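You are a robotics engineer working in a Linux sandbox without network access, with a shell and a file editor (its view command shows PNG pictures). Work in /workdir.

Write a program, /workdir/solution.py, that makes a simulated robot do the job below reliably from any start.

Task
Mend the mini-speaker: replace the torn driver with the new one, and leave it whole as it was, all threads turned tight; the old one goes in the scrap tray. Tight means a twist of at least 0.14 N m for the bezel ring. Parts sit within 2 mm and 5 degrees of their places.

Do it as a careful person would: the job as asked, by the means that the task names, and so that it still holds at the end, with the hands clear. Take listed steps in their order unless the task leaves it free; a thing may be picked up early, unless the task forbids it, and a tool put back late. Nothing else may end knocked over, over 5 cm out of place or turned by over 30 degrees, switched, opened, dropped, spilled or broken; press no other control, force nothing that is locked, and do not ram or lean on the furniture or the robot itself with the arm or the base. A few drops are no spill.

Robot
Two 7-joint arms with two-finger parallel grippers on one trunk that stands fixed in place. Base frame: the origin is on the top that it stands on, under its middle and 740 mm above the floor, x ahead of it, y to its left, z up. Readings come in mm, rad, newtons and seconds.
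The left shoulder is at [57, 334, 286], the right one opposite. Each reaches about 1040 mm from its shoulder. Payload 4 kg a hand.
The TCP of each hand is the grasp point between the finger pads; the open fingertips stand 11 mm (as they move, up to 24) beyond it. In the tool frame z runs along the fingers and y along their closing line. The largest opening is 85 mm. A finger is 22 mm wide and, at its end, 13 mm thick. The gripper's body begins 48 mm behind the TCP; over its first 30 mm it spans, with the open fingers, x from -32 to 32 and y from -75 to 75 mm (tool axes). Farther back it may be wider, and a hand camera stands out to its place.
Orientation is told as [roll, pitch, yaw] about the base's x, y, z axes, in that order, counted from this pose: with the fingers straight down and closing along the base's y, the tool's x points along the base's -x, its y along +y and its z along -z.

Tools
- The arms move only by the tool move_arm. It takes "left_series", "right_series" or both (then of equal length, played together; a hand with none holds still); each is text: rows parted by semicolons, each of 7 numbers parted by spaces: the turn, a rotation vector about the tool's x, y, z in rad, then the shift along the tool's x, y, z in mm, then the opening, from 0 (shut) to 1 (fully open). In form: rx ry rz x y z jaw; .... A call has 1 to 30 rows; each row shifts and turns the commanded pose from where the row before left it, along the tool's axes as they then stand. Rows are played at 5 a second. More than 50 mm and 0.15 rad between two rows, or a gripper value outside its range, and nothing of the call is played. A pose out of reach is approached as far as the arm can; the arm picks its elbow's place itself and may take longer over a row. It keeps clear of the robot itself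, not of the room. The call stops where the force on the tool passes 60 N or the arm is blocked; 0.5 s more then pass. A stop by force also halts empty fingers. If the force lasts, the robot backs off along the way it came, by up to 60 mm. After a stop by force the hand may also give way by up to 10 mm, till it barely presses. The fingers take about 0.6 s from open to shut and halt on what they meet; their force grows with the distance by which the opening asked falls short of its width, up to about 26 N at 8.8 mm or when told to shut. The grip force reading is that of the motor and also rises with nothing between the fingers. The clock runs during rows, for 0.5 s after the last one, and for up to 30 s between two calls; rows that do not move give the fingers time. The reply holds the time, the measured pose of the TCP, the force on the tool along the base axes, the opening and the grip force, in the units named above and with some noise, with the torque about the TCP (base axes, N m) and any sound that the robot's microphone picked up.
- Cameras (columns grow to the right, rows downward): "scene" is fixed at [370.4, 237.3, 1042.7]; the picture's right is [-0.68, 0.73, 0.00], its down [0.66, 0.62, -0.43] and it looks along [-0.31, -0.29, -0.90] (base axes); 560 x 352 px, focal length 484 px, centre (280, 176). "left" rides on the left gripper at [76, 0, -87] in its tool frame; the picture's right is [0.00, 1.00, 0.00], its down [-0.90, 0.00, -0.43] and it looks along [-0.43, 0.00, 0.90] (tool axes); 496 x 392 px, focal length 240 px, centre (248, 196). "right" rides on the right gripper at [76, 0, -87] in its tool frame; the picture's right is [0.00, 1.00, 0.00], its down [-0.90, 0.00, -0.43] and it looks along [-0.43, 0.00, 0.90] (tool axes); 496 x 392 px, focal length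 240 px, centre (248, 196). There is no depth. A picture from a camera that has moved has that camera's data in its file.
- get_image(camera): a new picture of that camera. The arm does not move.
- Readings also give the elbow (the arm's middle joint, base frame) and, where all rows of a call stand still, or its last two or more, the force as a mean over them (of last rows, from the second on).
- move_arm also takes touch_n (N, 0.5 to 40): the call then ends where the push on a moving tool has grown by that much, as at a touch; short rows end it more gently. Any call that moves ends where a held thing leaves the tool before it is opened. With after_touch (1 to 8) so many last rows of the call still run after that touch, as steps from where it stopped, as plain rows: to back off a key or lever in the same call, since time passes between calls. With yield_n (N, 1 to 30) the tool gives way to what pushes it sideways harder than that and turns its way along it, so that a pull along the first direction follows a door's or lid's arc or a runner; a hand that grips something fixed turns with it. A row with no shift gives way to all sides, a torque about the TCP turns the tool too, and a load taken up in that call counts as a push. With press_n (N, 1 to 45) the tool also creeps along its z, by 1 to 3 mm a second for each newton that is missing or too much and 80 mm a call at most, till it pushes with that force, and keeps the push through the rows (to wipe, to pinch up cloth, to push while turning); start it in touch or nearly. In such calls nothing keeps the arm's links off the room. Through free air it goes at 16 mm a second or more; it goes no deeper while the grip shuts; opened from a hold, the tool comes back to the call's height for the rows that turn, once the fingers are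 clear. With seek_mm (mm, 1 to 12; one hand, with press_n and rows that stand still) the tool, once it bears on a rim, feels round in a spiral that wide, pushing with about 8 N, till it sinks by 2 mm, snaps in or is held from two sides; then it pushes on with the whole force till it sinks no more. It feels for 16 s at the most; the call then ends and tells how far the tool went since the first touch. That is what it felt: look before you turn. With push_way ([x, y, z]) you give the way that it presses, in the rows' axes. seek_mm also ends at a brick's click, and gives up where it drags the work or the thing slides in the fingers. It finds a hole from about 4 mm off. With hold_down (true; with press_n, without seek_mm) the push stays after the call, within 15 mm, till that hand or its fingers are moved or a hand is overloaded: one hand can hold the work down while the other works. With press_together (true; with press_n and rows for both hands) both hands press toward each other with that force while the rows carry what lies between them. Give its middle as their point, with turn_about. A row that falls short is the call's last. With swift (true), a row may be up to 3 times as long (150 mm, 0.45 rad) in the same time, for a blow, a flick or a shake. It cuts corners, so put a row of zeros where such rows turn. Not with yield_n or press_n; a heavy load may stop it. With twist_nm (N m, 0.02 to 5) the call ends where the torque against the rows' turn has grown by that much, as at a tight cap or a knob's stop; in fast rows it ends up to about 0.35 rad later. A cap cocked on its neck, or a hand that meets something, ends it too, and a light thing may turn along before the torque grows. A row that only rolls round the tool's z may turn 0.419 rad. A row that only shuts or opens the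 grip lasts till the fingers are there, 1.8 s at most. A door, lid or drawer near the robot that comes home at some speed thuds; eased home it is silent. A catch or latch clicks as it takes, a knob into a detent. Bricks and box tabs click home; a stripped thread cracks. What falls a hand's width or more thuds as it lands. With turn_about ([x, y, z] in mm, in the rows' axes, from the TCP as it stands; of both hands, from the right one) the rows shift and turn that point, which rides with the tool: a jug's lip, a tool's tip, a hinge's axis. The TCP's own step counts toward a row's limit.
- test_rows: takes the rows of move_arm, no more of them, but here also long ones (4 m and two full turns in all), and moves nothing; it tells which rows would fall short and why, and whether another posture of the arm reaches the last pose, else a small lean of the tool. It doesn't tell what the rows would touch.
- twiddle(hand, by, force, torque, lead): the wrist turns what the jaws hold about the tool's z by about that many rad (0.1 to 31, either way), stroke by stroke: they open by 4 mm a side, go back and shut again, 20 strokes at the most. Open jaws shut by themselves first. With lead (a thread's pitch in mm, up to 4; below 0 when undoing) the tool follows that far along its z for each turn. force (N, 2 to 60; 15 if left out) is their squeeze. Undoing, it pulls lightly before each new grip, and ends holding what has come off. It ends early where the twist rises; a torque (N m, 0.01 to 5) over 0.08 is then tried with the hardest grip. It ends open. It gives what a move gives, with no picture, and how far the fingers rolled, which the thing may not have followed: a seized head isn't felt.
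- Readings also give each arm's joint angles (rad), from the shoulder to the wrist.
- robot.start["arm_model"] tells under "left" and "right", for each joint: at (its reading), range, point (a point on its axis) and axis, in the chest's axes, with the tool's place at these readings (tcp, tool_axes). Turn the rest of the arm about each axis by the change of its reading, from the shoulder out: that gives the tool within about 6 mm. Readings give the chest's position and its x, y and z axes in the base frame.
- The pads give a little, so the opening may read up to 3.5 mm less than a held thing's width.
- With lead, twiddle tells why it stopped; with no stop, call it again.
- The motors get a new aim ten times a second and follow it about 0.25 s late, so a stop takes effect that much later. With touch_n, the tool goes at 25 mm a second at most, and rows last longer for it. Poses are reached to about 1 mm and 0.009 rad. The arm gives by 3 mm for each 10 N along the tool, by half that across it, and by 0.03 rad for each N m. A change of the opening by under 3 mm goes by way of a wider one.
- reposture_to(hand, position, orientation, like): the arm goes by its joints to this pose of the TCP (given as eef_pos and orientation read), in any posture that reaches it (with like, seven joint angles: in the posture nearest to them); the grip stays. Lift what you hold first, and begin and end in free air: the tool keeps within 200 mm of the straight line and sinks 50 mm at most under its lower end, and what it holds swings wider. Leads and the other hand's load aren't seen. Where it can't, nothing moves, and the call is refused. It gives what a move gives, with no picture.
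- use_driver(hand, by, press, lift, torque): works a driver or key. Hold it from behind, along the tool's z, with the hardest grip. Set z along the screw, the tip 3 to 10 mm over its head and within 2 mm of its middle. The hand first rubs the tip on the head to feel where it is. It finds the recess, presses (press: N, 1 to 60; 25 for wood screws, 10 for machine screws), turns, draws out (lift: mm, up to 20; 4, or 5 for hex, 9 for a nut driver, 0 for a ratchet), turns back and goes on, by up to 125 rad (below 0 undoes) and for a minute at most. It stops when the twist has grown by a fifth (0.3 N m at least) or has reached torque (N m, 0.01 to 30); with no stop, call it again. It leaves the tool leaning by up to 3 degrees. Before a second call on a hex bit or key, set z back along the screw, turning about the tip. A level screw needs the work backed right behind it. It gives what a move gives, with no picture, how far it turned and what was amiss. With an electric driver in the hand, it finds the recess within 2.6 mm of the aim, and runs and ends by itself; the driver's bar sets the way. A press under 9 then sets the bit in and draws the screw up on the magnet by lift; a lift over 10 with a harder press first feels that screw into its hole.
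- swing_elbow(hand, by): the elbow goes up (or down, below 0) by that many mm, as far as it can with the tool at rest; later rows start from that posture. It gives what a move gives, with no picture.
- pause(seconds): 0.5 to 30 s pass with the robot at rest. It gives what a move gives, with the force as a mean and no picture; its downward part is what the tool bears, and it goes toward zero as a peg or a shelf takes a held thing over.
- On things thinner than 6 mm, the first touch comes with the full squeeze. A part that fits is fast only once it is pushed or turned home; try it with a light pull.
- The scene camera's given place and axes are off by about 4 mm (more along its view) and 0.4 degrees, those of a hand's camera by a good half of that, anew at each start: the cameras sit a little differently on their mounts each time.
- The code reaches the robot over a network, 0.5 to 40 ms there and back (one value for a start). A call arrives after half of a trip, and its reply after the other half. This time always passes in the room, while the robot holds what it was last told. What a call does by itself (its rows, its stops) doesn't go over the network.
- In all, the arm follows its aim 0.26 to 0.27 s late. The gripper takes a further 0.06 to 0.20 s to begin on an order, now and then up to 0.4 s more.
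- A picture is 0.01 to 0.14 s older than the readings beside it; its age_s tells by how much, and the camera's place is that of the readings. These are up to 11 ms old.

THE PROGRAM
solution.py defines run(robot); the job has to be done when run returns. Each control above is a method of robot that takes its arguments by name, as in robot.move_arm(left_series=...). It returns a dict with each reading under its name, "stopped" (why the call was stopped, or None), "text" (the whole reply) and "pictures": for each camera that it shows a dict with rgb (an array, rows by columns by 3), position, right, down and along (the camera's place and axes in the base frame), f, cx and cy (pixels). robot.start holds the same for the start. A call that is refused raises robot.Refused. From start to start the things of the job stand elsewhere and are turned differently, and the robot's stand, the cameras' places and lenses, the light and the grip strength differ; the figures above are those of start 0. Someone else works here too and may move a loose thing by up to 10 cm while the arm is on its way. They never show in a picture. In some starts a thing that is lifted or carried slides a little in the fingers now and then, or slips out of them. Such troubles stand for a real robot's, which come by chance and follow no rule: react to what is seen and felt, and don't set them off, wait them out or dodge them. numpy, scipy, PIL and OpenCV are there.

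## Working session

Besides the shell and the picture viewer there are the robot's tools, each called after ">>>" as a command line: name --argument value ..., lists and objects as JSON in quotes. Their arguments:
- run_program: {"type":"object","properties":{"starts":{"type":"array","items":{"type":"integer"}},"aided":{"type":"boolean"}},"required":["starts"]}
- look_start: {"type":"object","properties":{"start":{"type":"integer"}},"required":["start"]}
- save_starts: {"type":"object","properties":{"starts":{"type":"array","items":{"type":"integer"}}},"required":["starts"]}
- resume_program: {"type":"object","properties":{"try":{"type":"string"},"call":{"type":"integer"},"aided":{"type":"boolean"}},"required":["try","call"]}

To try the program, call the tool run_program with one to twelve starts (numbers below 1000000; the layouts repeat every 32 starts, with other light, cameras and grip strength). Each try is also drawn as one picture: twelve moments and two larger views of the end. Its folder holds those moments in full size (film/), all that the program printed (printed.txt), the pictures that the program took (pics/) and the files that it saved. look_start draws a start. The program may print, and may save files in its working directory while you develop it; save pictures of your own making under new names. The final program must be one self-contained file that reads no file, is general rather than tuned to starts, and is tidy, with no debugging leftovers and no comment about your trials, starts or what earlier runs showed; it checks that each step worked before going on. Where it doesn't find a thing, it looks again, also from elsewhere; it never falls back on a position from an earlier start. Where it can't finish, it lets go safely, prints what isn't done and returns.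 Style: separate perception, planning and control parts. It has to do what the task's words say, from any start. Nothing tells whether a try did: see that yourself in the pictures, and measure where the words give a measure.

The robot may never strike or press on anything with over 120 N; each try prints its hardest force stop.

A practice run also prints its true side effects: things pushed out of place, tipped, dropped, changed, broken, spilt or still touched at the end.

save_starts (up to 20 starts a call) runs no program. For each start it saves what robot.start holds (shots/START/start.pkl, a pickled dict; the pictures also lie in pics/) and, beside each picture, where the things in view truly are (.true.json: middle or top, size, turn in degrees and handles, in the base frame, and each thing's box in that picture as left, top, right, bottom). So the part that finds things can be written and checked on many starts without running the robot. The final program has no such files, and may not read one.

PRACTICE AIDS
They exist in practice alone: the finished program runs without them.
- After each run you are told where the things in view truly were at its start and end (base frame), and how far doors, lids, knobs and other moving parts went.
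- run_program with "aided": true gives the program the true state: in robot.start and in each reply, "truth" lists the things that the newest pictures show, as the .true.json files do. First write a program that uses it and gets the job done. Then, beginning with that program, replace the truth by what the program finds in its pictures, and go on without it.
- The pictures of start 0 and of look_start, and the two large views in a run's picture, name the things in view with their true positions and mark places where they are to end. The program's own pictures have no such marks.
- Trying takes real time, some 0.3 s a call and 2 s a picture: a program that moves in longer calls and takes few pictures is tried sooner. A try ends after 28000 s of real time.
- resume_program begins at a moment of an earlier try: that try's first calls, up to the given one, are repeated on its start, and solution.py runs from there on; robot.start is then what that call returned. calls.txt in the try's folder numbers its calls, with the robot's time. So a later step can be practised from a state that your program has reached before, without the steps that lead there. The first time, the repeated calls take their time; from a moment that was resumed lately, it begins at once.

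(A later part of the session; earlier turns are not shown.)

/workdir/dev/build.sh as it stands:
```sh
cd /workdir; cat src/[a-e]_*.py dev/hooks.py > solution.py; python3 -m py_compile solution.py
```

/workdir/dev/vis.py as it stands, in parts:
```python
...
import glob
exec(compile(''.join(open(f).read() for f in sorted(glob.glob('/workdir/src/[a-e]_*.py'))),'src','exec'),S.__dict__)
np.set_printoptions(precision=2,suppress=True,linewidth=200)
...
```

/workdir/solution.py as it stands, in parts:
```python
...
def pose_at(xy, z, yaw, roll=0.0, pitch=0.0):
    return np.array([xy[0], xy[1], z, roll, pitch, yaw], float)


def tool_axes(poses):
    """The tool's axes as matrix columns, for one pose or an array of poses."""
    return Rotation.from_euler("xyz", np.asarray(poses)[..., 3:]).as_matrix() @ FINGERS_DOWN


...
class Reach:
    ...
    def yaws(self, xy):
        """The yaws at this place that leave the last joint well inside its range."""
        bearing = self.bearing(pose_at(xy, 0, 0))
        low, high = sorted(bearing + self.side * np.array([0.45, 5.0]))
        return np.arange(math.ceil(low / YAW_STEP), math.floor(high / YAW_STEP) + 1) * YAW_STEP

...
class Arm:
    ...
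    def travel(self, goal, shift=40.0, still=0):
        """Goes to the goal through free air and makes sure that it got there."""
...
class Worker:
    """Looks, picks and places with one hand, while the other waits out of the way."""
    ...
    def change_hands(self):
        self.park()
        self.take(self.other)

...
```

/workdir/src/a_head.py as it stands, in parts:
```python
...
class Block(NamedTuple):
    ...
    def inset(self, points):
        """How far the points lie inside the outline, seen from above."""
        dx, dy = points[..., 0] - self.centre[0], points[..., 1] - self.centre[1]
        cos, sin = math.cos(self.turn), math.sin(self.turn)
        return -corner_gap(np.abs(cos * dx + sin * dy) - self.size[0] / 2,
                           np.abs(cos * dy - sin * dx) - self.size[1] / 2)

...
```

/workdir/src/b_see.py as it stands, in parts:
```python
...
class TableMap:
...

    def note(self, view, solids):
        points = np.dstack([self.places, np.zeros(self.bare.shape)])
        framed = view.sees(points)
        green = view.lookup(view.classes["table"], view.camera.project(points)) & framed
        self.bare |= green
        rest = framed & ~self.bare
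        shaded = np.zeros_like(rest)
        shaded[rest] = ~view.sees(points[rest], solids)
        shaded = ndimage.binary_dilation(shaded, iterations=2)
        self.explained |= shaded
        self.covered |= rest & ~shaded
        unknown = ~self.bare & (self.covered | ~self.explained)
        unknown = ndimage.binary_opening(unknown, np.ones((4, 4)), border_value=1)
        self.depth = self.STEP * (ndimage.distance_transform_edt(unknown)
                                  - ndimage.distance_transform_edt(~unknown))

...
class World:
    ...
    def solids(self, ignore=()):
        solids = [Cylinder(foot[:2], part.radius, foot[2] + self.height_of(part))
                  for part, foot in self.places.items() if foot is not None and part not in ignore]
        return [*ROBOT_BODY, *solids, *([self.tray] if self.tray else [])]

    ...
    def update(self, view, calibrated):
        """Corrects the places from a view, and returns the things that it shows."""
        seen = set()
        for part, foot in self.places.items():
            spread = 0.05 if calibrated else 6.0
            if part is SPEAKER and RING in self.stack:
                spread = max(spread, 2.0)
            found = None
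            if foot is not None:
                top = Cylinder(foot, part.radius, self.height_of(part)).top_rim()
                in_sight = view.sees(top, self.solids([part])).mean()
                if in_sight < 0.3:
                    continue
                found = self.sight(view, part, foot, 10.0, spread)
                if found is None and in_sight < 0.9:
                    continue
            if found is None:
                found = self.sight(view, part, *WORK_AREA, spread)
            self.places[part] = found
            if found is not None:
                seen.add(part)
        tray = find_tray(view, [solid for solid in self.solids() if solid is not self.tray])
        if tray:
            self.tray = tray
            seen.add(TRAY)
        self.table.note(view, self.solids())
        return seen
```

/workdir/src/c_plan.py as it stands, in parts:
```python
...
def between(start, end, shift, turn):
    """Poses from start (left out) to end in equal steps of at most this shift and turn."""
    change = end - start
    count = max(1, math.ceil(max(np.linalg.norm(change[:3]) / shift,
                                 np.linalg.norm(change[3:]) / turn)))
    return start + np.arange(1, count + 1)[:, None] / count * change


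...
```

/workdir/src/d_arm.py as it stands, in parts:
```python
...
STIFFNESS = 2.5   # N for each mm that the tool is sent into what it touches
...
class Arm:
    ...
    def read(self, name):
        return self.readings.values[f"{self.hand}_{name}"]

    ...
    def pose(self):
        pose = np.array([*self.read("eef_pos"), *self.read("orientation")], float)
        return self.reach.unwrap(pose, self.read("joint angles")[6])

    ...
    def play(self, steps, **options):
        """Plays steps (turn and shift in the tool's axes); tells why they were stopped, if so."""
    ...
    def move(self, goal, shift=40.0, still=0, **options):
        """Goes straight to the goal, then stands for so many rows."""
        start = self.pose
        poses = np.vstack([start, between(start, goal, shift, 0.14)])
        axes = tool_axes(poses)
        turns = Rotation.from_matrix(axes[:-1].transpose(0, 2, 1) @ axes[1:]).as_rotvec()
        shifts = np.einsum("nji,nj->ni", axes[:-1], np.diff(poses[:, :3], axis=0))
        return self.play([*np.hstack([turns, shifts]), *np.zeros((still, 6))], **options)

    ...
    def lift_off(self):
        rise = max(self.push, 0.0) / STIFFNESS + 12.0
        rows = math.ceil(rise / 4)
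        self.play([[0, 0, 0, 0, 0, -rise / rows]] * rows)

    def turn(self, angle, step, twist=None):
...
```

View /workdir/dev/m1.png

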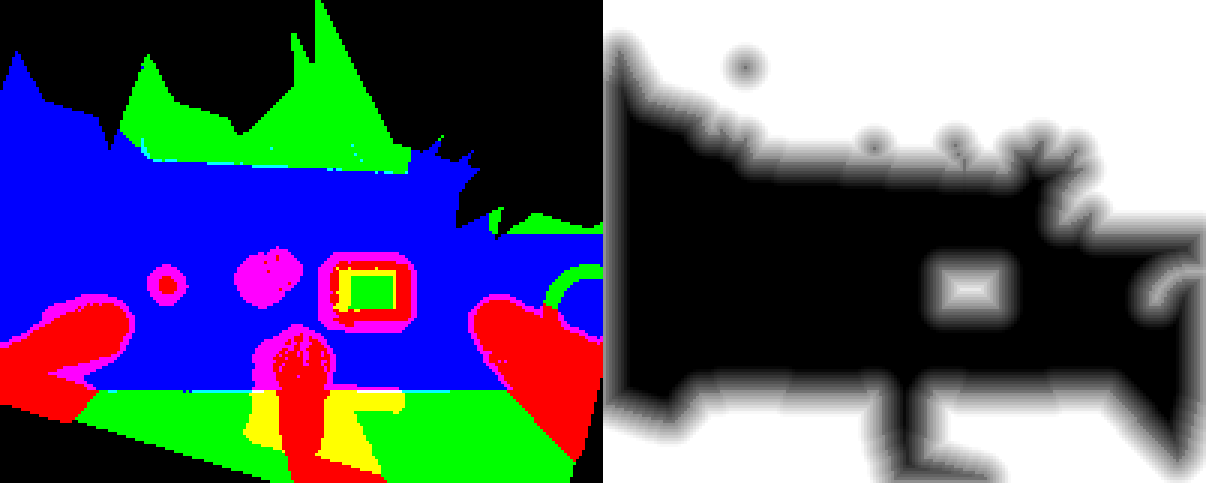

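View /workdir/runs/020_start8/film.png

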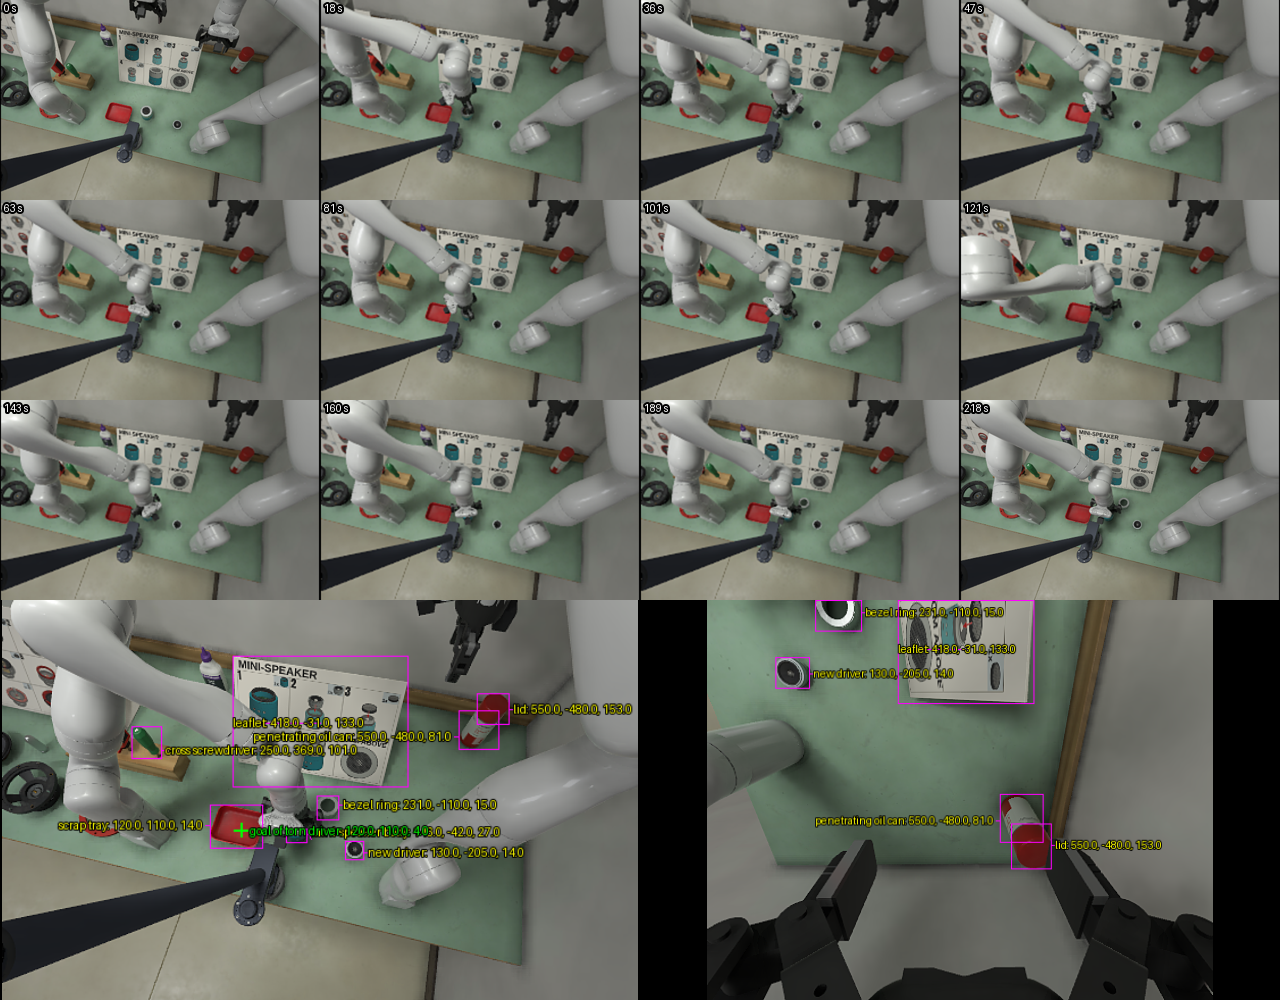

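```bash
cd /workdir && python3 - <<'EOF'
import re
def sub(f,a,b):
    s=open(f).read(); assert s.count(a)==1,(f,a,s.count(a)); open(f,'w').write(s.replace(a,b))
sub('src/b_see.py','''    def note(self, view, solids):
        points''','''    def note(self, view, solids, tray):
        points''')
sub('src/b_see.py','''        shaded = ndimage.binary_dilation(shaded, iterations=2)
        self.explained |= shaded
        self.covered |= rest & ~shaded
''','''        shaded = ndimage.binary_dilation(shaded, iterations=2)
        self.explained |= shaded
        self.covered |= rest & ~shaded
        if tray:
            self.explained |= tray.inset(points) > -10
            self.covered &= tray.inset(points) <= -10
''')
sub('src/b_see.py','self.table.note(view, self.solids())','self.table.note(view, self.solids(), self.tray)')
sub('src/d_arm.py','''        rise = max(self.push, 0.0) / STIFFNESS + 12.0
        rows = math.ceil(rise / 4)
        self.play([[0, 0, 0, 0, 0, -rise / rows]] * rows)
''','''        """Takes the fingertips off what they press on."""
        clear = self.pose[2] + 12.0
        for _ in range(4):
            rise = max(self.push, 0.0) / STIFFNESS + clear - self.pose[2]
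            if rise < 3.0:
                break
            rows = math.ceil(rise / 4)
            self.play([[0, 0, 0, 0, 0, -rise / rows]] * rows)
''')
sub('src/d_arm.py','''        poses = np.vstack([start, between(start, goal, shift, 0.14)])
''','''        poses = np.vstack([start, between(start, goal, shift, 0.14)])
''')
EOF
cat > dev/sub.py <<'EOF'
def sub(f,a,b):
    f='/workdir/src/'+{'a':'a_head','b':'b_see','c':'c_plan','d':'d_arm','e':'e_job'}[f]+'.py' if len(f)==1 else f
    s=open(f).read(); assert s.count(a)==1,(f,a,s.count(a)); open(f,'w').write(s.replace(a,b))
EOF
sh dev/build.sh; sed -n 40,75p runs/020_start8/trace.txt | cut -c1-210
```

```text
58.2 l [147.8, -39.1, 95.6] [0.012, -0.004, -0.873] F [-2.2, 5.9, 33.6] M -0.02 w 52.4 el 640 {}  
60.0 l [151.2, -38.6, 95.8] [0.009, -0.009, -0.074] F [3.7, 5.2, 35.1] M -0.07 w 51.8 el 652 {}  
61.5 l [151.2, -38.3, 96.2] [0.005, -0.007, -0.071] F [2.9, 2.3, 17.1] M -0.06 w 50.9 el 650 {}  
62.2 l [150.7, -38.5, 96.2] [0.007, -0.005, -0.071] F [3.4, 2.3, 16.1] M -0.04 w 50.2 el 649 {}  
63.0 l [150.5, -38.3, 96.3] [0.003, -0.005, -0.071] F [4.5, 2.2, 13.5] M -0.04 w 50.2 el 653 {}  
67.1 l [147.1, -38.6, 97.2] [-0.002, 0.0, -2.792] F [-1.8, 1.0, 14.7] M -0.02 w 50.2 el 648 {}  
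68.4 l [147.8, -36.7, 100.6] [0.0, 0.002, -2.792] F [-0.7, 0.3, 0.0] M 0.01 w 49.4 el 650 {} stopped in row 4 (left hand): the held thing left the tool; the commanded pose i 
69.2 l [147.2, -37.5, 113.9] [0.0, 0.002, -2.791] F [-0.8, 0.7, -0.1] M -0.01 w 49.4 el 656 {}  
75.7 l [148.2, -37.1, 114.9] [0.0, -0.002, -0.607] F [-0.5, -0.4, -0.5] M 0.02 w 49.4 el 660 {}  
76.7 l [148.7, -37.6, 114.8] [0.0, -0.001, -0.876] F [-0.4, -1.2, 0.3] M -0.01 w 49.4 el 652 {}  
77.4 l [148.9, -37.5, 114.6] [0.0, -0.002, -0.873] F [0.6, -0.8, 0.1] M -0.01 w 49.4 el 652 {}  
78.7 l [146.5, -37.9, 114.7] [0.0, -0.002, -0.875] F [0.0, 0.8, 0.4] M 0.01 w 49.4 el 657 {}  
79.4 l [147.1, -39.9, 112.8] [0.003, 0.007, -0.874] F [0.3, 0.0, -0.2] M 0.01 w 49.4 el 654 {}  
80.5 l [148.1, -38.6, 101.4] [0.0, -0.002, -0.874] F [-0.8, -0.5, -0.5] M -0.02 w 49.4 el 650 {'touch_n': 4}  
81.2 l [148.2, -38.8, 101.8] [-0.002, -0.004, -0.874] F [0.8, 0.0, 0.3] M 0.0 w 49.4 el 650 {'touch_n': 4}  
81.9 l [148.1, -39.3, 100.5] [0.002, 0.004, -0.874] F [-0.1, -0.9, -0.4] M 0.02 w 49.4 el 648 {'touch_n': 4}  
82.8 l [148.1, -38.4, 101.8] [0.0, 0.0, -0.867] F [0.1, -0.2, 1.2] M 0.03 w 49.4 el 652 {'touch_n': 4}  
83.5 l [147.7, -39.9, 101.7] [0.0, 0.0, -0.878] F [0.2, -0.2, -0.1] M 0.0 w 49.4 el 646 {'touch_n': 4}  
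84.2 l [147.4, -38.1, 100.9] [0.0, 0.0, -0.869] F [0.3, -0.5, 0.1] M 0.01 w 49.4 el 650 {'touch_n': 4}  
85.0 l [147.9, -39.3, 101.1] [0.0, 0.0, -0.869] F [-0.1, 0.4, -0.1] M 0.03 w 49.4 el 649 {'touch_n': 4}  
85.7 l [147.7, -39.3, 98.9] [0.0, 0.0, -0.878] F [-0.1, -1.0, -0.5] M 0.01 w 49.4 el 646 {'touch_n': 3}  
86.8 l [147.3, -38.6, 98.0] [0.0, 0.0, -0.873] F [-1.1, -0.4, 1.0] M -0.02 w 49.4 el 646 {'touch_n': 3} stopped in row 1 (left hand): the force on the tool changed by as much as was as 
87.9 l [147.1, -38.7, 97.6] [0.0, -0.005, -0.873] F [-1.2, 2.6, 13.6] M 0.03 w 50.4 el 647 {}  
92.8 l [148.5, -38.7, 98.5] [-0.005, -0.002, -2.796] F [0.6, 3.9, 17.3] M -0.02 w 51.1 el 648 {}  
94.1 l [146.9, -37.9, 99.9] [-0.001, 0.0, -2.798] F [0.1, 0.3, 0.6] M -0.02 w 49.0 el 648 {} stopped in row 4 (left hand): the held thing left the tool; the commanded pose i 
94.9 l [147.4, -38.4, 115.0] [-0.001, 0.0, -2.798] F [-0.3, -0.5, 0.0] M 0.02 w 49.0 el 652 {}  
101.5 l [147.4, -38.8, 115.1] [0.002, 0.0, -0.597] F [-0.3, -0.5, -0.9] M 0.04 w 49.0 el 662 {}  
102.4 l [146.9, -37.9, 115.2] [0.002, 0.0, -0.874] F [0.4, -0.9, 0.0] M 0.02 w 49.0 el 660 {}  
103.1 l [146.9, -38.2, 115.2] [0.002, 0.0, -0.873] F [-0.2, 0.3, -0.5] M -0.02 w 49.0 el 660 {}  
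104.3 l [147.8, -38.9, 115.4] [0.002, 0.0, -0.873] F [1.0, -0.1, 0.2] M 0.0 w 49.0 el 659 {}  
105.0 l [147.6, -38.6, 112.9] [0.002, 0.0, -0.873] F [-0.5, 0.1, 0.3] M -0.03 w 49.0 el 659 {}  
106.0 l [147.8, -39.5, 102.9] [-0.007, 0.004, -0.873] F [0.1, 0.5, -0.2] M 0.02 w 49.0 el 651 {'touch_n': 4}  
106.8 l [148.5, -39.7, 101.3] [0.002, 0.0, -0.871] F [-0.3, 1.1, -0.4] M 0.04 w 49.0 el 654 {'touch_n': 4}  
107.5 l [147.2, -40.0, 102.6] [0.002, 0.0, -0.873] F [0.1, 1.0, -0.3] M -0.01 w 49.0 el 652 {'touch_n': 4}  
108.2 l [148.0, -38.8, 101.3] [0.002, 0.0, -0.871] F [0.8, -0.3, 0.3] M 0.01 w 49.0 el 652 {'touch_n': 4}  
109.0 l [147.9, -38.8, 101.4] [0.002, 0.0, -0.873] F [-1.0, 0.2, -0.4] M -0.02 w 49.0 el 652 {'touch_n': 4}  
```

>>> run_program --starts '[8,2,3]' --aided true

```text
start 8: the program ran to its end; ended at 372 s after 354 calls; force stops 0; side effects: can bezel is still touched; picture: runs/021_start8/film.png
truly, at the start (base frame, mm): mini-speaker body middle [149.0, -36.0, 27.0], turned -46.0 degrees; new driver middle [130.0, -205.0, 14.0], turned 173.0 degrees; mesh cap middle [149.0, -36.0, 68.0], turned -46.0 degrees; bezel ring middle [149.0, -36.0, 61.0], turned -46.0 degrees; torn driver middle [149.0, -36.0, 53.0], turned -46.0 degrees; can scrap top [120.0, 110.0, 4.0], turned -90.0 degrees; leaflet middle [418.0, -31.0, 133.0], turned -87.0 degrees; lid middle [550.0, -480.0, 153.0], turned -70.0 degrees; penetrating oil can middle [550.0, -480.0, 81.0], turned -70.0 degrees; glue bottle middle [550.0, 320.0, 88.0], turned -90.0 degrees
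truly, at the end (base frame, mm): mini-speaker body middle [155.0, -5.0, 215.0], turned -31.0 degrees; new driver middle [165.0, -2.0, 238.0], turned 179.0 degrees; mesh cap middle [172.0, 0.0, 252.0], turned -21.0 degrees; bezel ring middle [169.0, -1.0, 249.0], turned 88.0 degrees; torn driver middle [121.0, 103.0, 18.0], turned -46.0 degrees; can scrap top [120.0, 110.0, 4.0], turned -90.0 degrees; scrap tray middle [120.0, 110.0, 14.0], turned -90.0 degrees; leaflet middle [418.0, -31.0, 133.0], turned -87.0 degrees; lid middle [550.0, -480.0, 153.0], turned -70.0 degrees; cross screwdriver middle [250.0, 369.0, 101.0], turned -90.0 degrees; penetrating oil can middle [550.0, -480.0, 81.0], turned -70.0 degrees
Stopped: the speaker was not found. Not done: fit the bezel ring; screw the bezel ring tight.

start 2: the program ran to its end; ended at 261 s after 225 calls; force stops 0; side effects: none; picture: runs/021_start2/film.png
truly, at the start (base frame, mm): mini-speaker body middle [152.0, -214.0, 27.0], turned -71.0 degrees; new driver middle [54.0, -155.0, 14.0], turned -167.0 degrees; mesh cap middle [152.0, -214.0, 68.0], turned -71.0 degrees; bezel ring middle [152.0, -214.0, 61.0], turned -71.0 degrees; torn driver middle [152.0, -214.0, 53.0], turned -71.0 degrees; can scrap top [120.0, 110.0, 4.0], turned -90.0 degrees; leaflet middle [422.0, -28.0, 133.0], turned -71.0 degrees; lid middle [550.0, -480.0, 153.0], turned -70.0 degrees; penetrating oil can middle [550.0, -480.0, 81.0], turned -70.0 degrees; scrap tray middle [120.0, 110.0, 14.0], turned -90.0 degrees
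truly, at the end (base frame, mm): mini-speaker body middle [175.0, -218.0, 27.0], turned -68.0 degrees; new driver middle [54.0, -155.0, 14.0], turned -167.0 degrees; mesh cap middle [211.0, -119.0, 5.0], turned -29.0 degrees; bezel ring middle [281.0, -201.0, 15.0], turned 36.0 degrees; torn driver middle [175.0, -218.0, 53.0], turned -66.0 degrees; can scrap top [120.0, 110.0, 4.0], turned -90.0 degrees; leaflet middle [422.0, -28.0, 133.0], turned -71.0 degrees; scrap tray middle [120.0, 110.0, 14.0], turned -90.0 degrees; lid middle [550.0, -480.0, 153.0], turned -70.0 degrees; penetrating oil can middle [550.0, -480.0, 81.0], turned -70.0 degrees
Stopped: the left arm met something on its way. Not done: scrap the torn driver; fit the new driver; fit the mesh cap; fit the bezel ring; screw the bezel ring tight.

start 3: the program ran to its end; ended at 212 s after 173 calls; force stops 0; side effects: none; picture: runs/021_start3/film.png
truly, at the start (base frame, mm): mini-speaker body middle [127.0, -137.0, 27.0], turned -114.0 degrees; new driver middle [214.0, -43.0, 14.0], turned 87.0 degrees; mesh cap middle [127.0, -137.0, 68.0], turned -114.0 degrees; bezel ring middle [127.0, -137.0, 61.0], turned -114.0 degrees; torn driver middle [127.0, -137.0, 53.0], turned -114.0 degrees; can scrap top [120.0, 110.0, 4.0], turned -90.0 degrees; lid middle [550.0, -480.0, 153.0], turned -70.0 degrees; leaflet middle [445.0, 13.0, 133.0], turned -106.0 degrees; penetrating oil can middle [550.0, -480.0, 81.0], turned -70.0 degrees; glue bottle middle [550.0, 320.0, 88.0], turned -90.0 degrees
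truly, at the end (base frame, mm): mini-speaker body middle [126.0, -140.0, 27.0], turned -112.0 degrees; mesh cap middle [39.0, -200.0, 5.0], turned -52.0 degrees; bezel ring middle [170.0, -240.0, 15.0], turned 51.0 degrees; torn driver middle [125.0, -140.0, 53.0], turned -112.0 degrees; scrap tray middle [120.0, 110.0, 14.0], turned -90.0 degrees; lid middle [550.0, -480.0, 153.0], turned -70.0 degrees; penetrating oil can middle [550.0, -480.0, 81.0], turned -70.0 degrees
Stopped: the left arm cannot reach where it should. Not done: scrap the torn driver; fit the new driver; fit the mesh cap; fit the bezel ring; screw the bezel ring tight.
```

```bash
cd /workdir && tail -22 runs/021_start8/notes.txt | cut -c1-260; tail -32 runs/021_start8/trace.txt | cut -c1-200; for s in 2 3; do echo; tail -5 runs/021_start$s/notes.txt | cut -c1-250;  tail -8 runs/021_start$s/trace.txt | cut -c1-250; done
```

```text
 247.2 look 19 spea [147.9 -44.5  -0. ] err [-1.1 -0.5] new  [ 129.5 -205.5    0. ] err [-0.5 -0.5] mesh [  70.3 -110.5   -0. ] err [-0.7 -1.5]
 260.7 look 20 spea [148.8 -44.2  -0. ] err [-0.2 -0.2] mesh [  70.9 -109.6   -0. ] err [-0.1 -0.6] tray [120. 108.]
 260.7 load new driver [-0.12  0.   38.9 ] [ 0.22 -0.28 38.52] [ 0.  0. -1.] [ 0.01  0.   -1.  ] 0.95
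 274.3 seat new driver [-0.58 -0.5   0.3 ] 0.40
 279.4 look 21 spea [148.9 -45.   -0. ] err [-0.1 -0. ] beze [249.8 -90.    0. ] err [-0.2 -0. ] mesh [  70.9 -109.7   -0. ] err [-0.1 -0.7] tray [120. 108.]
 279.4 done fit the new driver
 283.9 look 22 mesh [  70.3 -109.7   -0. ] err [-0.7 -0.7]
 298.4 look 23 spea [149.1 -45.2  -0. ] err [ 0.1 -0.2] tray [120. 108.]
 298.4 load mesh cap [-0.28 -0.   23.8 ] [-0.66 -0.41 24.66] [ 0.  0. -1.] [-0.01  0.   -1.  ] 0.65
 309.2 seat mesh cap [-0.44 -0.41  0.  ] 0.10
 314.6 look 24 spea [148.8 -45.4  -0. ] err [-0.2 -0.4] beze [249.9 -90.4   0. ] err [-0.1 -0.4] tray [119. 106.]
 314.6 done fit the mesh cap
 319.2 look 25 spea [148.8 -45.5  -0. ] err [-0.2 -0.5] beze [249.7 -90.5  -0. ] err [-0.3 -0.5]
 331.4 look 26 spea [148.9 -45.4  -0. ] err [-0.1 -0.4] tray [119. 107.]
 331.4 load bezel ring [-0.64 -0.   27.  ] [-0.56 -0.14 26.84] [ 0. -0. -1.] [ 0.  0. -1.] 0.86
 346.4 seat bezel ring [-0.34 -0.15  2.8 ] -2.10
 353.5 look 27 tray [120. 106.]
 357.7 look 28 spea LOST tray [120. 108.] TILT mini-speaker body [231.0, -114.0, 270.0] 29 TILT new driver [243.0, -111.0, 292.0] 29 TILT mesh cap [250.0, -109.0, 305.0] 29 TILT bezel ring [248.0, -109.0, 303.0] 29
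 363.0 look 29 spea LOST TILT mini-speaker body [226.0, 103.0, 274.0] 28 TILT new driver [238.0, 107.0, 296.0] 28 TILT mesh cap [245.0, 109.0, 309.0] 28 TILT bezel ring [243.0, 109.0, 307.0] 28
 367.2 look 30 spea LOST tray [121. 108.] TILT mini-speaker body [319.0, -3.0, 271.0] 17 TILT new driver [327.0, 0.0, 296.0] 17 TILT mesh cap [332.0, 1.0, 310.0] 17 TILT bezel ring [329.0, 1.0, 307.0] 17
 372.1 look 31 spea LOST tray [120. 108.] TILT mini-speaker body [155.0, -5.0, 215.0] 23 TILT new driver [165.0, -2.0, 238.0] 23 TILT mesh cap [172.0, 0.0, 252.0] 23 TILT bezel ring [169.0, -1.0, 249.0] 23
 372.1 TROUBLE the speaker was not found ['<lambda>', 'bring', 'seat', 'hover_over', 'find']
338.0 l [147.9, -44.7, 102.2] [0.0, 0.0, 0.175] F [-0.2, -0.6, -0.3] M 0.01 w 58.7 el 657 {'touch_n': 4}  
338.7 l [147.0, -46.1, 103.3] [0.0, 0.0, 0.175] F [-0.2, 0.5, -0.4] M -0.04 w 58.7 el 657 {'touch_n': 4}  
339.5 l [149.5, -45.4, 103.2] [0.0, 0.002, 0.177] F [0.3, -0.4, 0.8] M -0.01 w 58.7 el 659 {'touch_n': 4}  
340.2 l [147.9, -44.9, 99.8] [0.0, 0.0, 0.166] F [0.6, -0.1, -1.5] M 0.0 w 58.7 el 658 {'touch_n': 3}  
340.9 l [148.1, -45.1, 96.5] [0.0, 0.002, 0.175] F [-0.3, 0.3, -1.8] M 0.03 w 58.7 el 656 {'touch_n': 3}  
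341.7 l [149.4, -46.1, 94.1] [0.0, 0.002, 0.176] F [0.0, 1.0, 0.2] M -0.01 w 58.7 el 652 {'touch_n': 3}  
342.4 l [148.4, -45.2, 91.7] [0.0, 0.002, 0.175] F [-0.1, -0.3, -0.6] M -0.02 w 58.7 el 656 {'touch_n': 3}  
343.2 l [148.3, -45.0, 88.6] [0.0, 0.002, 0.175] F [0.4, 0.1, -1.3] M -0.02 w 58.7 el 651 {'touch_n': 3}  
343.9 l [147.0, -46.3, 84.6] [0.0, 0.0, 0.175] F [-0.6, 0.5, -1.0] M -0.04 w 58.7 el 651 {'touch_n': 3}  
344.6 l [149.1, -43.7, 81.5] [0.0, 0.01, 0.174] F [0.0, 0.0, -0.5] M 0.01 w 58.7 el 648 {'touch_n': 3}  
345.4 l [148.0, -45.9, 79.3] [0.004, 0.0, 0.175] F [0.7, 1.8, 1.7] M 0.03 w 58.7 el 649 {'touch_n': 3}  
346.4 l [148.0, -45.6, 78.8] [-0.004, -0.002, 0.174] F [1.2, 0.4, -2.1] M 0.01 w 58.7 el 649 {'touch_n': 3} stopped in row 1 (left hand): the force on the tool changed by as much as was as 
347.3 l [148.1, -46.6, 83.0] [-0.004, -0.002, 0.174] F [0.2, 0.4, -2.1] M 0.02 w 58.7 el 648 {}  
348.2 l [150.1, -44.7, 88.7] [0.005, 0.007, 0.174] F [0.5, 0.9, -2.5] M -0.01 w 58.7 el 654 {}  
349.2 l [147.8, -46.0, 94.1] [0.005, 0.007, 0.174] F [-0.5, 0.1, -1.5] M -0.01 w 58.7 el 652 {}  
350.1 l [148.1, -46.0, 100.5] [-0.002, -0.005, 0.176] F [-1.4, 0.0, -2.6] M -0.01 w 58.7 el 652 {}  
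351.1 l [148.6, -45.6, 103.6] [-0.002, 0.003, 0.176] F [-0.6, 0.2, -2.0] M -0.02 w 58.7 el 658 {}  
352.0 l [148.6, -44.8, 149.8] [-0.002, 0.003, 0.176] F [-0.5, 0.1, -1.8] M 0.0 w 58.7 el 675 {}  
352.8 l [148.6, -45.9, 151.5] [-0.002, 0.003, 0.176] F [0.0, -0.3, -2.3] M -0.04 w 58.7 el 675 {}  
353.5 l [148.6, -45.8, 151.5] [-0.003, 0.003, 0.176] F [0.7, -0.8, -2.7] M 0.04 w 58.7 el 675 {}  
355.6 l [148.1, -49.5, 318.0] [0.002, 0.003, 0.176] F [0.7, -0.3, -1.8] M 0.0 w 58.7 el 697 {}  
357.0 l [252.5, -107.6, 312.9] [-0.007, 0.504, 0.29] F [0.0, -0.3, -2.8] M 0.02 w 58.7 el 650 {}  
357.7 l [252.3, -107.3, 313.3] [-0.007, 0.501, 0.291] F [0.0, -0.2, -2.4] M 0.03 w 58.7 el 650 {}  
360.1 l [250.8, -107.6, 315.0] [-0.007, 0.501, 0.291] F [-0.7, 0.3, -3.1] M 0.0 w 58.7 el 650 {}  
362.2 l [248.2, 111.1, 317.3] [0.004, 0.496, 0.304] F [0.3, -0.7, -2.4] M -0.03 w 58.7 el 700 {}  
363.0 l [247.2, 110.1, 317.5] [0.004, 0.497, 0.302] F [0.4, 0.5, -1.7] M -0.01 w 58.7 el 700 {}  
365.0 l [247.7, 110.3, 319.3] [0.005, 0.497, 0.302] F [-0.1, 0.0, -2.9] M 0.02 w 58.7 el 698 {}  
366.5 l [332.0, 0.6, 317.9] [0.001, 0.305, 0.307] F [0.0, -0.7, -3.5] M 0.0 w 58.7 el 673 {}  
367.2 l [331.7, 1.4, 318.5] [-0.004, 0.3, 0.305] F [0.1, 0.6, -2.1] M -0.01 w 58.7 el 676 {}  
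370.5 l [166.9, -1.4, 319.6] [0.007, 0.404, 0.304] F [0.1, -0.1, -1.9] M 0.01 w 58.7 el 701 {}  
371.4 l [172.7, 0.5, 260.6] [-0.005, 0.4, 0.3] F [-0.9, 0.4, -2.7] M 0.0 w 58.7 el 695 {}  
372.1 l [172.4, 0.2, 260.4] [-0.004, 0.4, 0.3] F [0.0, -0.6, -1.6] M 0.01 w 58.7 el 695 {}  

 220.3 look 15 new  [  53.4 -154.9   -0. ] err [-0.6  0.1] spea [ 173.5 -217.5   -0. ] err [0.5 0.5] beze [ 281.4 -200.3   -0. ] err [0.4 0.7]
 241.3 look 16 beze [ 281.3 -200.5    0. ] err [0.3 0.5] mesh [ 210.9 -118.9   -0. ] err [-0.1  0.1]
 241.3 done take off the mesh cap
 245.9 look 17 spea [ 173.5 -217.4   -0. ] err [0.5 0.6] beze [ 281.3 -200.1   -0. ] err [0.3 0.9] mesh LOST
 261.1 TROUBLE the left arm met something on its way ['<lambda>', 'bring', 'lay_in_tray', 'go', 'travel']
253.2 l [173.7, -217.3, 77.4] [-0.007, 0.001, -2.786] F [-1.0, 0.5, -0.9] M 0.01 w 63.0 el 542 {'touch_n': 4}  
254.9 l [172.8, -217.7, 77.6] [-0.005, 0.002, -2.786] F [0.7, 0.6, -0.2] M 0.0 w 46.5 el 542 {}  
255.8 l [174.1, -217.0, 82.0] [0.002, 0.0, -2.794] F [0.5, 0.2, -0.5] M 0.03 w 46.5 el 541 {}  
256.8 l [172.9, -216.9, 87.6] [0.003, 0.0, -2.794] F [-0.3, -0.3, -0.4] M 0.0 w 46.5 el 547 {}  
257.7 l [174.2, -218.2, 91.0] [-0.005, 0.002, -2.794] F [0.0, -0.6, -0.4] M -0.03 w 46.5 el 547 {}  
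258.6 l [172.5, -216.2, 97.4] [0.002, 0.0, -2.794] F [1.1, -0.4, -0.6] M 0.0 w 46.5 el 550 {}  
260.0 l [173.0, -217.1, 120.2] [0.002, 0.0, -2.796] F [-0.2, -0.7, 0.4] M 0.01 w 46.5 el 560 {}  
261.1 l [164.8, -164.6, 118.8] [-0.012, -0.003, -2.796] F [0.0, -0.1, -0.6] M -0.01 w 0.0 el 587 {} stopped in row 4 (left hand): the held thing left the tool; the commanded pose i 

 177.4 done take off the bezel ring
 182.1 look 14 spea [ 125.  -140.2   -0. ] err [-1.  -0.2] new  [213.4 -43.1  -0. ] err [-0.6 -0.1] beze [ 169.5 -239.8    0. ] err [-0.5  0.2]
 208.1 look 15 spea [ 125.2 -140.2   -0. ] err [-0.8 -0.2] mesh [  38.4 -200.3   -0. ] err [-0.6 -0.3]
 208.1 done take off the mesh cap
 212.2 TROUBLE the left arm cannot reach where it should ['bring', 'pick', 'hover_over', 'go', 'travel']
205.6 l [39.1, -199.4, 32.6] [-0.004, -0.002, 2.791] F [0.5, 0.8, -0.7] M -0.02 w 57.4 el 560 {}  
206.6 l [38.2, -199.9, 73.7] [-0.004, -0.002, 2.791] F [0.0, -0.4, 0.3] M 0.02 w 57.4 el 579 {}  
207.3 l [39.3, -199.6, 72.9] [0.003, 0.003, 2.791] F [-0.2, -0.2, -0.1] M 0.01 w 57.4 el 579 {}  
208.1 l [39.8, -199.9, 73.0] [0.003, 0.003, 2.791] F [-0.1, 0.0, -0.1] M 0.0 w 57.4 el 579 {}  
209.7 l [39.8, -199.8, 72.9] [0.003, 0.003, 2.791] F [-0.5, -0.2, 0.0] M -0.02 w 63.1 el 579 {}  
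210.7 l [39.5, -200.1, 119.4] [0.005, 0.003, 2.791] F [0.7, 0.2, 0.5] M 0.03 w 63.1 el 603 {}  
211.5 l [39.9, -200.3, 120.2] [0.003, 0.003, 2.791] F [-0.3, 0.2, -0.3] M -0.01 w 63.1 el 603 {}  
212.2 l [39.9, -200.1, 120.3] [0.003, 0.003, 2.791] F [-0.4, 0.2, 0.0] M 0.01 w 63.1 el 603 {}  
```

```bash
cd /workdir && tail -5 runs/021_start3/calls.txt | cut -c1-400; cat runs/021_start3/notes.txt | cut -c1-200 | head -12; cat runs/021_start2/notes.txt | cut -c1-200 | head -32
```

```text
169 208.1 s get_image
170 209.7 s move_arm
171 210.7 s move_arm
172 211.5 s move_arm
173 212.2 s move_arm
  12.8 look 0 spea [ 123.8 -136.    -1.7] err [-3.2  1. ] new  [210.4 -40.3 -10. ] err [-3.6  2.7] tray [118. 109.]
  19.2 look 1 spea [ 123.  -136.6   -3.5] err [-4.   0.4] new  [210.2 -43.5  -7.3] err [-3.8 -0.5] tray [118. 110.]
  24.5 look 2 spea [ 126.9 -135.7   -3.3] err [-0.1  1.3] new  [214.8 -41.1  -3.7] err [0.8 1.9]
  33.9 look 3 spea [ 127.6 -138.6   -3.5] err [ 0.6 -1.6] new  [214.6 -44.2  -3.6] err [ 0.6 -1.2] tray [122. 102.]
  36.7 look 4 spea [ 127.6 -138.4   -3.1] err [ 0.6 -1.4] new  [214.5 -44.5  -2. ] err [ 0.5 -1.5]
  42.8 look 5 spea [ 125.  -137.8   -2.8] err [-2.  -0.8] new  [211.9 -43.   -3.2] err [-2.1  0. ]
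  48.3 look 6 spea [ 126.9 -135.8   -2.9] err [-0.1  1.2] new  [213.6 -41.7  -1.9] err [-0.4  1.3]
  49.8 look 7 spea [ 126.5 -137.3    0.1] err [-0.5 -0.3] new  [213.6 -43.2   0. ] err [-0.4 -0.2]
  49.8 hand left mount [-1.02  1.77 -2.29 -0.   -0.   -0.  ] shift to None
  49.8 done find the parts
  53.7 look 8 spea [ 126.4 -137.2    0.1] err [-0.6 -0.2] new  [213.4 -43.1   0. ] err [-0.6 -0.1]
  63.7 ring [ 126.35 -137.2     0.13] 75.55 4.36 12.60
  12.1 look 0 spea [ 154.6 -216.4   -1.8] err [ 2.6 -2.4] new  [  53.8 -158.    -7.8] err [-0.2 -3. ] tray [124. 105.]
  18.3 look 1 spea [ 154.3 -217.6   -2.3] err [ 2.3 -3.6] new  [  56.1 -158.5   -1.7] err [ 2.1 -3.5] tray [124. 108.]
  25.0 look 2 spea [ 151.  -217.6   -0.9] err [-1.  -3.6] new  [  52.7 -158.4   -1. ] err [-1.3 -3.4]
  34.4 look 3 spea [ 148.3 -211.5   -1.3] err [-3.7  2.5] new  [  47.9 -151.6   -4.1] err [-6.1  3.4]
  37.1 look 4 spea [ 148.6 -211.8   -0.5] err [-3.4  2.2] new  [  50.2 -152.4   -0.4] err [-3.8  2.6]
  41.6 look 5 spea [ 153.2 -210.5   -0.3] err [1.2 3.5] new  [  52.4 -148.5   -4.7] err [-1.6  6.5]
  49.0 look 6 spea [ 150.8 -217.1   -0.1] err [-1.2 -3.1] new  [  53.  -158.1    0.5] err [-1.  -3.1]
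  50.5 look 7 spea [ 151.6 -213.6    0.3] err [-0.4  0.4] new  [  53.5 -154.7    0. ] err [-0.5  0.3]
  50.5 hand left mount [ 2.27 -1.67 -1.35  0.    0.   -0.  ] shift to [ 171.58 -213.57    0.  ]
  55.0 look 8 spea [ 151.4 -213.3    0.3] err [-0.6  0.7] new  [  53.4 -154.4    0. ] err [-0.6  0.6]
  72.5 done find the parts
  75.8 look 9 new  [  53.5 -154.6    0. ] err [-0.5  0.4] spea [ 172.3 -213.5    0.5] err [-0.7  0.5]
  88.5 ring [ 172.34 -213.53    0.47] 75.85 4.36 12.40
 101.3 turned 4.36 76.45 [0.05, 0.02, -0.02]
 112.8 look 10 new  [  53.7 -154.9    0. ] err [-0.3  0.1] spea [ 173.  -216.3    1.1] err [-0.   0.7]
 120.1 ring [ 172.99 -216.27    1.07] 76.55 4.36 13.50
 125.0 turned 8.73 77.85 [0.31, 0.02, -0.03]
 136.6 look 11 new  [  53.6 -154.8    0. ] err [-0.4  0.2] spea [ 173.  -216.8    2.4] err [0.  0.2]
 150.2 ring [ 173.   -216.79    2.37] 77.85 4.36 13.00
 155.1 turned 13.10 78.75 [0.24, 0.04, -0.03]
 166.5 look 12 new  [  53.5 -154.7    0. ] err [-0.5  0.3] spea [ 172.7 -217.9    3.4] err [-0.3  0.1]
 181.1 ring [ 172.73 -217.85    3.39] 78.85 2.27 13.70
 183.4 turned 14.79 78.85 [0.21, 0.0, -0.07]
 184.9 done unscrew the bezel ring
 188.5 look 13 new  [  53.4 -154.6   -0. ] err [-0.6  0.4] spea [ 172.7 -217.8    2.7] err [-0.3  0.2]
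 216.3 look 14 beze [ 281.1 -200.9   -0. ] err [0.1 0.1]
 216.3 done take off the bezel ring
 220.3 look 15 new  [  53.4 -154.9   -0. ] err [-0.6  0.1] spea [ 173.5 -217.5   -0. ] err [0.5 0.5] beze [ 281.4 -200.3   -0. ] err [0.4 0.7]
 241.3 look 16 beze [ 281.3 -200.5    0. ] err [0.3 0.5] mesh [ 210.9 -118.9   -0. ] err [-0.1  0.1]
 241.3 done take off the mesh cap
 245.9 look 17 spea [ 173.5 -217.4   -0. ] err [0.5 0.6] beze [ 281.3 -200.1   -0. ] err [0.3 0.9] mesh LOST
 261.1 TROUBLE the left arm met something on its way ['<lambda>', 'bring', 'lay_in_tray', 'go', 'travel']
```

View /workdir/runs/021_start3/film.png

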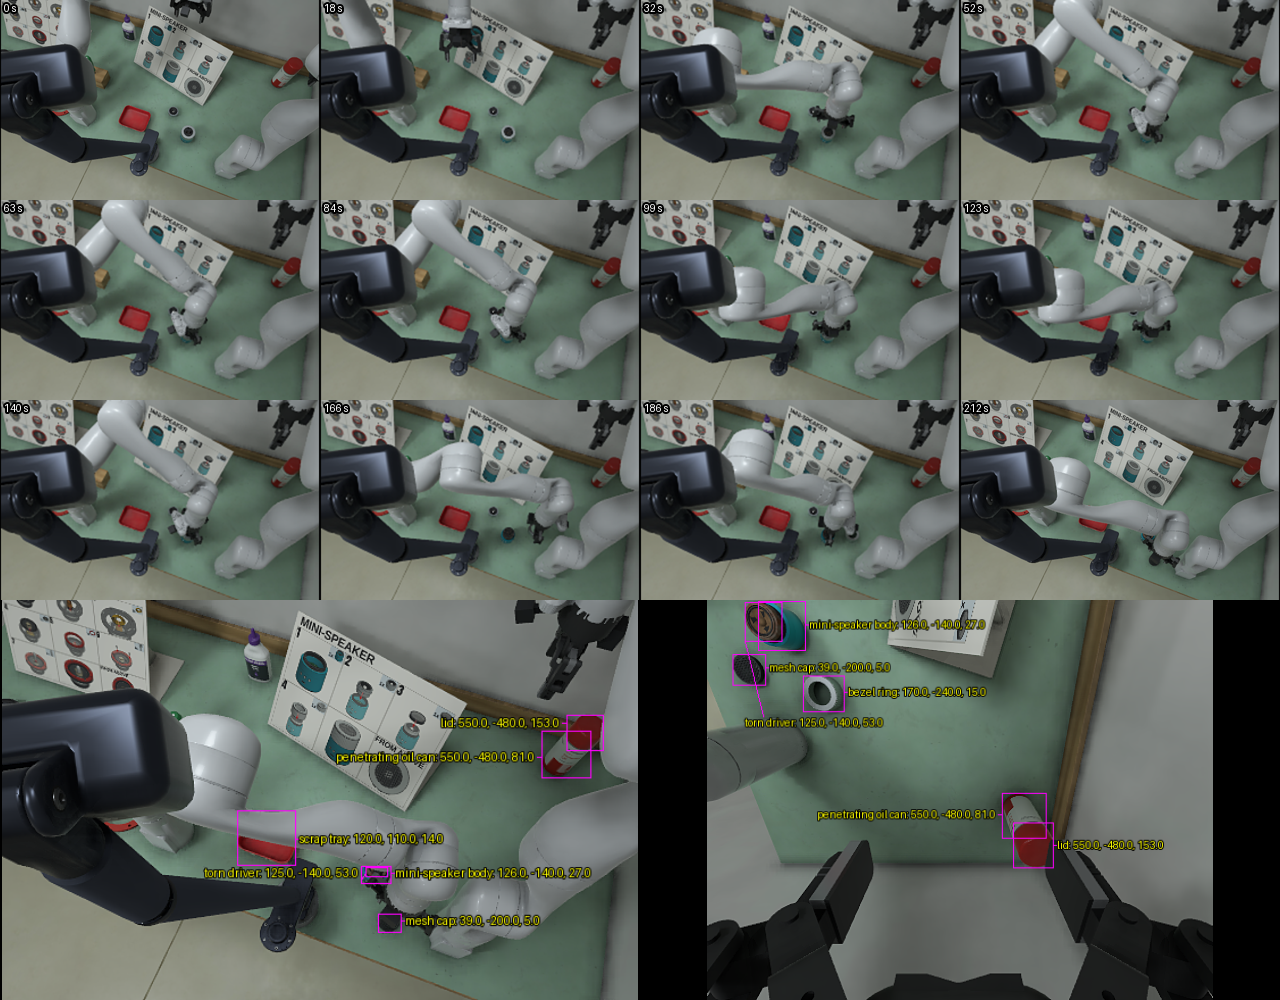

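```bash
cd /workdir && cat > dev/p1.py <<'EOF'

def run(robot):
    import pickle
    w=Worker(robot); w.change_hands(); arm=w.arm; side=arm.reach.side
    arm.travel(pose_at((200,-150*side),200,0.3*side))
    rng=np.random.default_rng(1); out=[]
    print(w.other.pose,w.other.read('elbow'),w.other.read('joint angles'))
    def rows(poses):
        poses=np.vstack([arm.pose,poses]); axes=tool_axes(poses)
        turns = Rotation.from_matrix(axes[:-1].transpose(0, 2, 1) @ axes[1:]).as_rotvec()
        shifts = np.einsum("nji,nj->ni", axes[:-1], np.diff(poses[:, :3], axis=0))
        return '; '.join(' '.join('%.4f'%v for v in (*r,0.75)) for r in np.hstack([turns,shifts]))
    for k in range(150):
        ang=rng.uniform(0.2,1.9); yaw=rng.choice(arm.reach.yaws((100,-200*side))); z=rng.choice([25,80,130,200])
        P=[pose_at((200,-150*side),200,(yaw+arm.pose[5])/2),pose_at((200,-150*side),200,yaw)]
        P+=[pose_at((57+r*math.cos(ang),-side*(334-r*math.sin(ang))),z,yaw) for r in np.arange(210,95,-5)]
        t=robot.test_rows(**{arm.hand+'_series':rows(P)})['text']
        if k<4: print(t[:900])
        out.append((np.array(P),t))
    pickle.dump((out,w.other.pose,w.other.read('elbow')),open('probe.pkl','wb'))
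EOF
cat src/[a-e]_*.py dev/hooks.py dev/p1.py > solution.py
```

```text
(no output)
```

>>> run_program --starts '[3]' --aided true

```text
start 3: the program ran to its end; ended at 17 s after 154 calls; force stops 0; side effects: none; picture: runs/022_start3/film.png
truly, at the start (base frame, mm): mini-speaker body middle [127.0, -137.0, 27.0], turned -114.0 degrees; new driver middle [214.0, -43.0, 14.0], turned 87.0 degrees; mesh cap middle [127.0, -137.0, 68.0], turned -114.0 degrees; bezel ring middle [127.0, -137.0, 61.0], turned -114.0 degrees; torn driver middle [127.0, -137.0, 53.0], turned -114.0 degrees; can scrap top [120.0, 110.0, 4.0], turned -90.0 degrees; lid middle [550.0, -480.0, 153.0], turned -70.0 degrees; leaflet middle [445.0, 13.0, 133.0], turned -106.0 degrees; penetrating oil can middle [550.0, -480.0, 81.0], turned -70.0 degrees; glue bottle middle [550.0, 320.0, 88.0], turned -90.0 degrees
truly, at the end (base frame, mm): mini-speaker body middle [127.0, -137.0, 27.0], turned -114.0 degrees; new driver middle [214.0, -43.0, 14.0], turned 87.0 degrees; mesh cap middle [127.0, -137.0, 68.0], turned -114.0 degrees; bezel ring middle [127.0, -137.0, 61.0], turned -114.0 degrees; torn driver middle [127.0, -137.0, 53.0], turned -114.0 degrees; can scrap top [120.0, 110.0, 4.0], turned -90.0 degrees; leaflet middle [445.0, 13.0, 133.0], turned -106.0 degrees; scrap tray middle [120.0, 110.0, 14.0], turned -90.0 degrees; lid middle [550.0, -480.0, 153.0], turned -70.0 degrees; penetrating oil can middle [550.0, -480.0, 81.0], turned -70.0 degrees
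[ 422.   -300.4   420.6    -0.      0.     -1.57] [113.0, -333.0, 701.4] [0.066, 0.122, -0.009, 1.363, -0.002, 1.66, 1.494]
left hand would fall short: row 17, 18, 19, 20, 21, 22, 23, 24, 25 (row 17: the arm would meet the other arm; short by 4.0 mm and 0.0 rad; no clear posture reaches the last pose from here)
left hand would fall short: row 21, 22, 23, 24, 25 (row 21: the arm would meet the other arm; short by 5.0 mm and 0.0 rad; no clear posture reaches the last pose from here; it does with the tool turned by [-0.244, 0.087, 0.0] rad about the base axes)
left hand would fall short: row 22, 23, 24, 25 (row 22: the arm would meet the robot's body; short by 3.0 mm and 0.0 rad; no clear posture reaches the last pose from here)
left hand would fall short: row 19, 20, 21, 22, 23, 24, 25 (row 19: the arm would meet the robot's body; short by 7.0 mm and 0.0 rad; no clear posture reaches the last pose from here)
```

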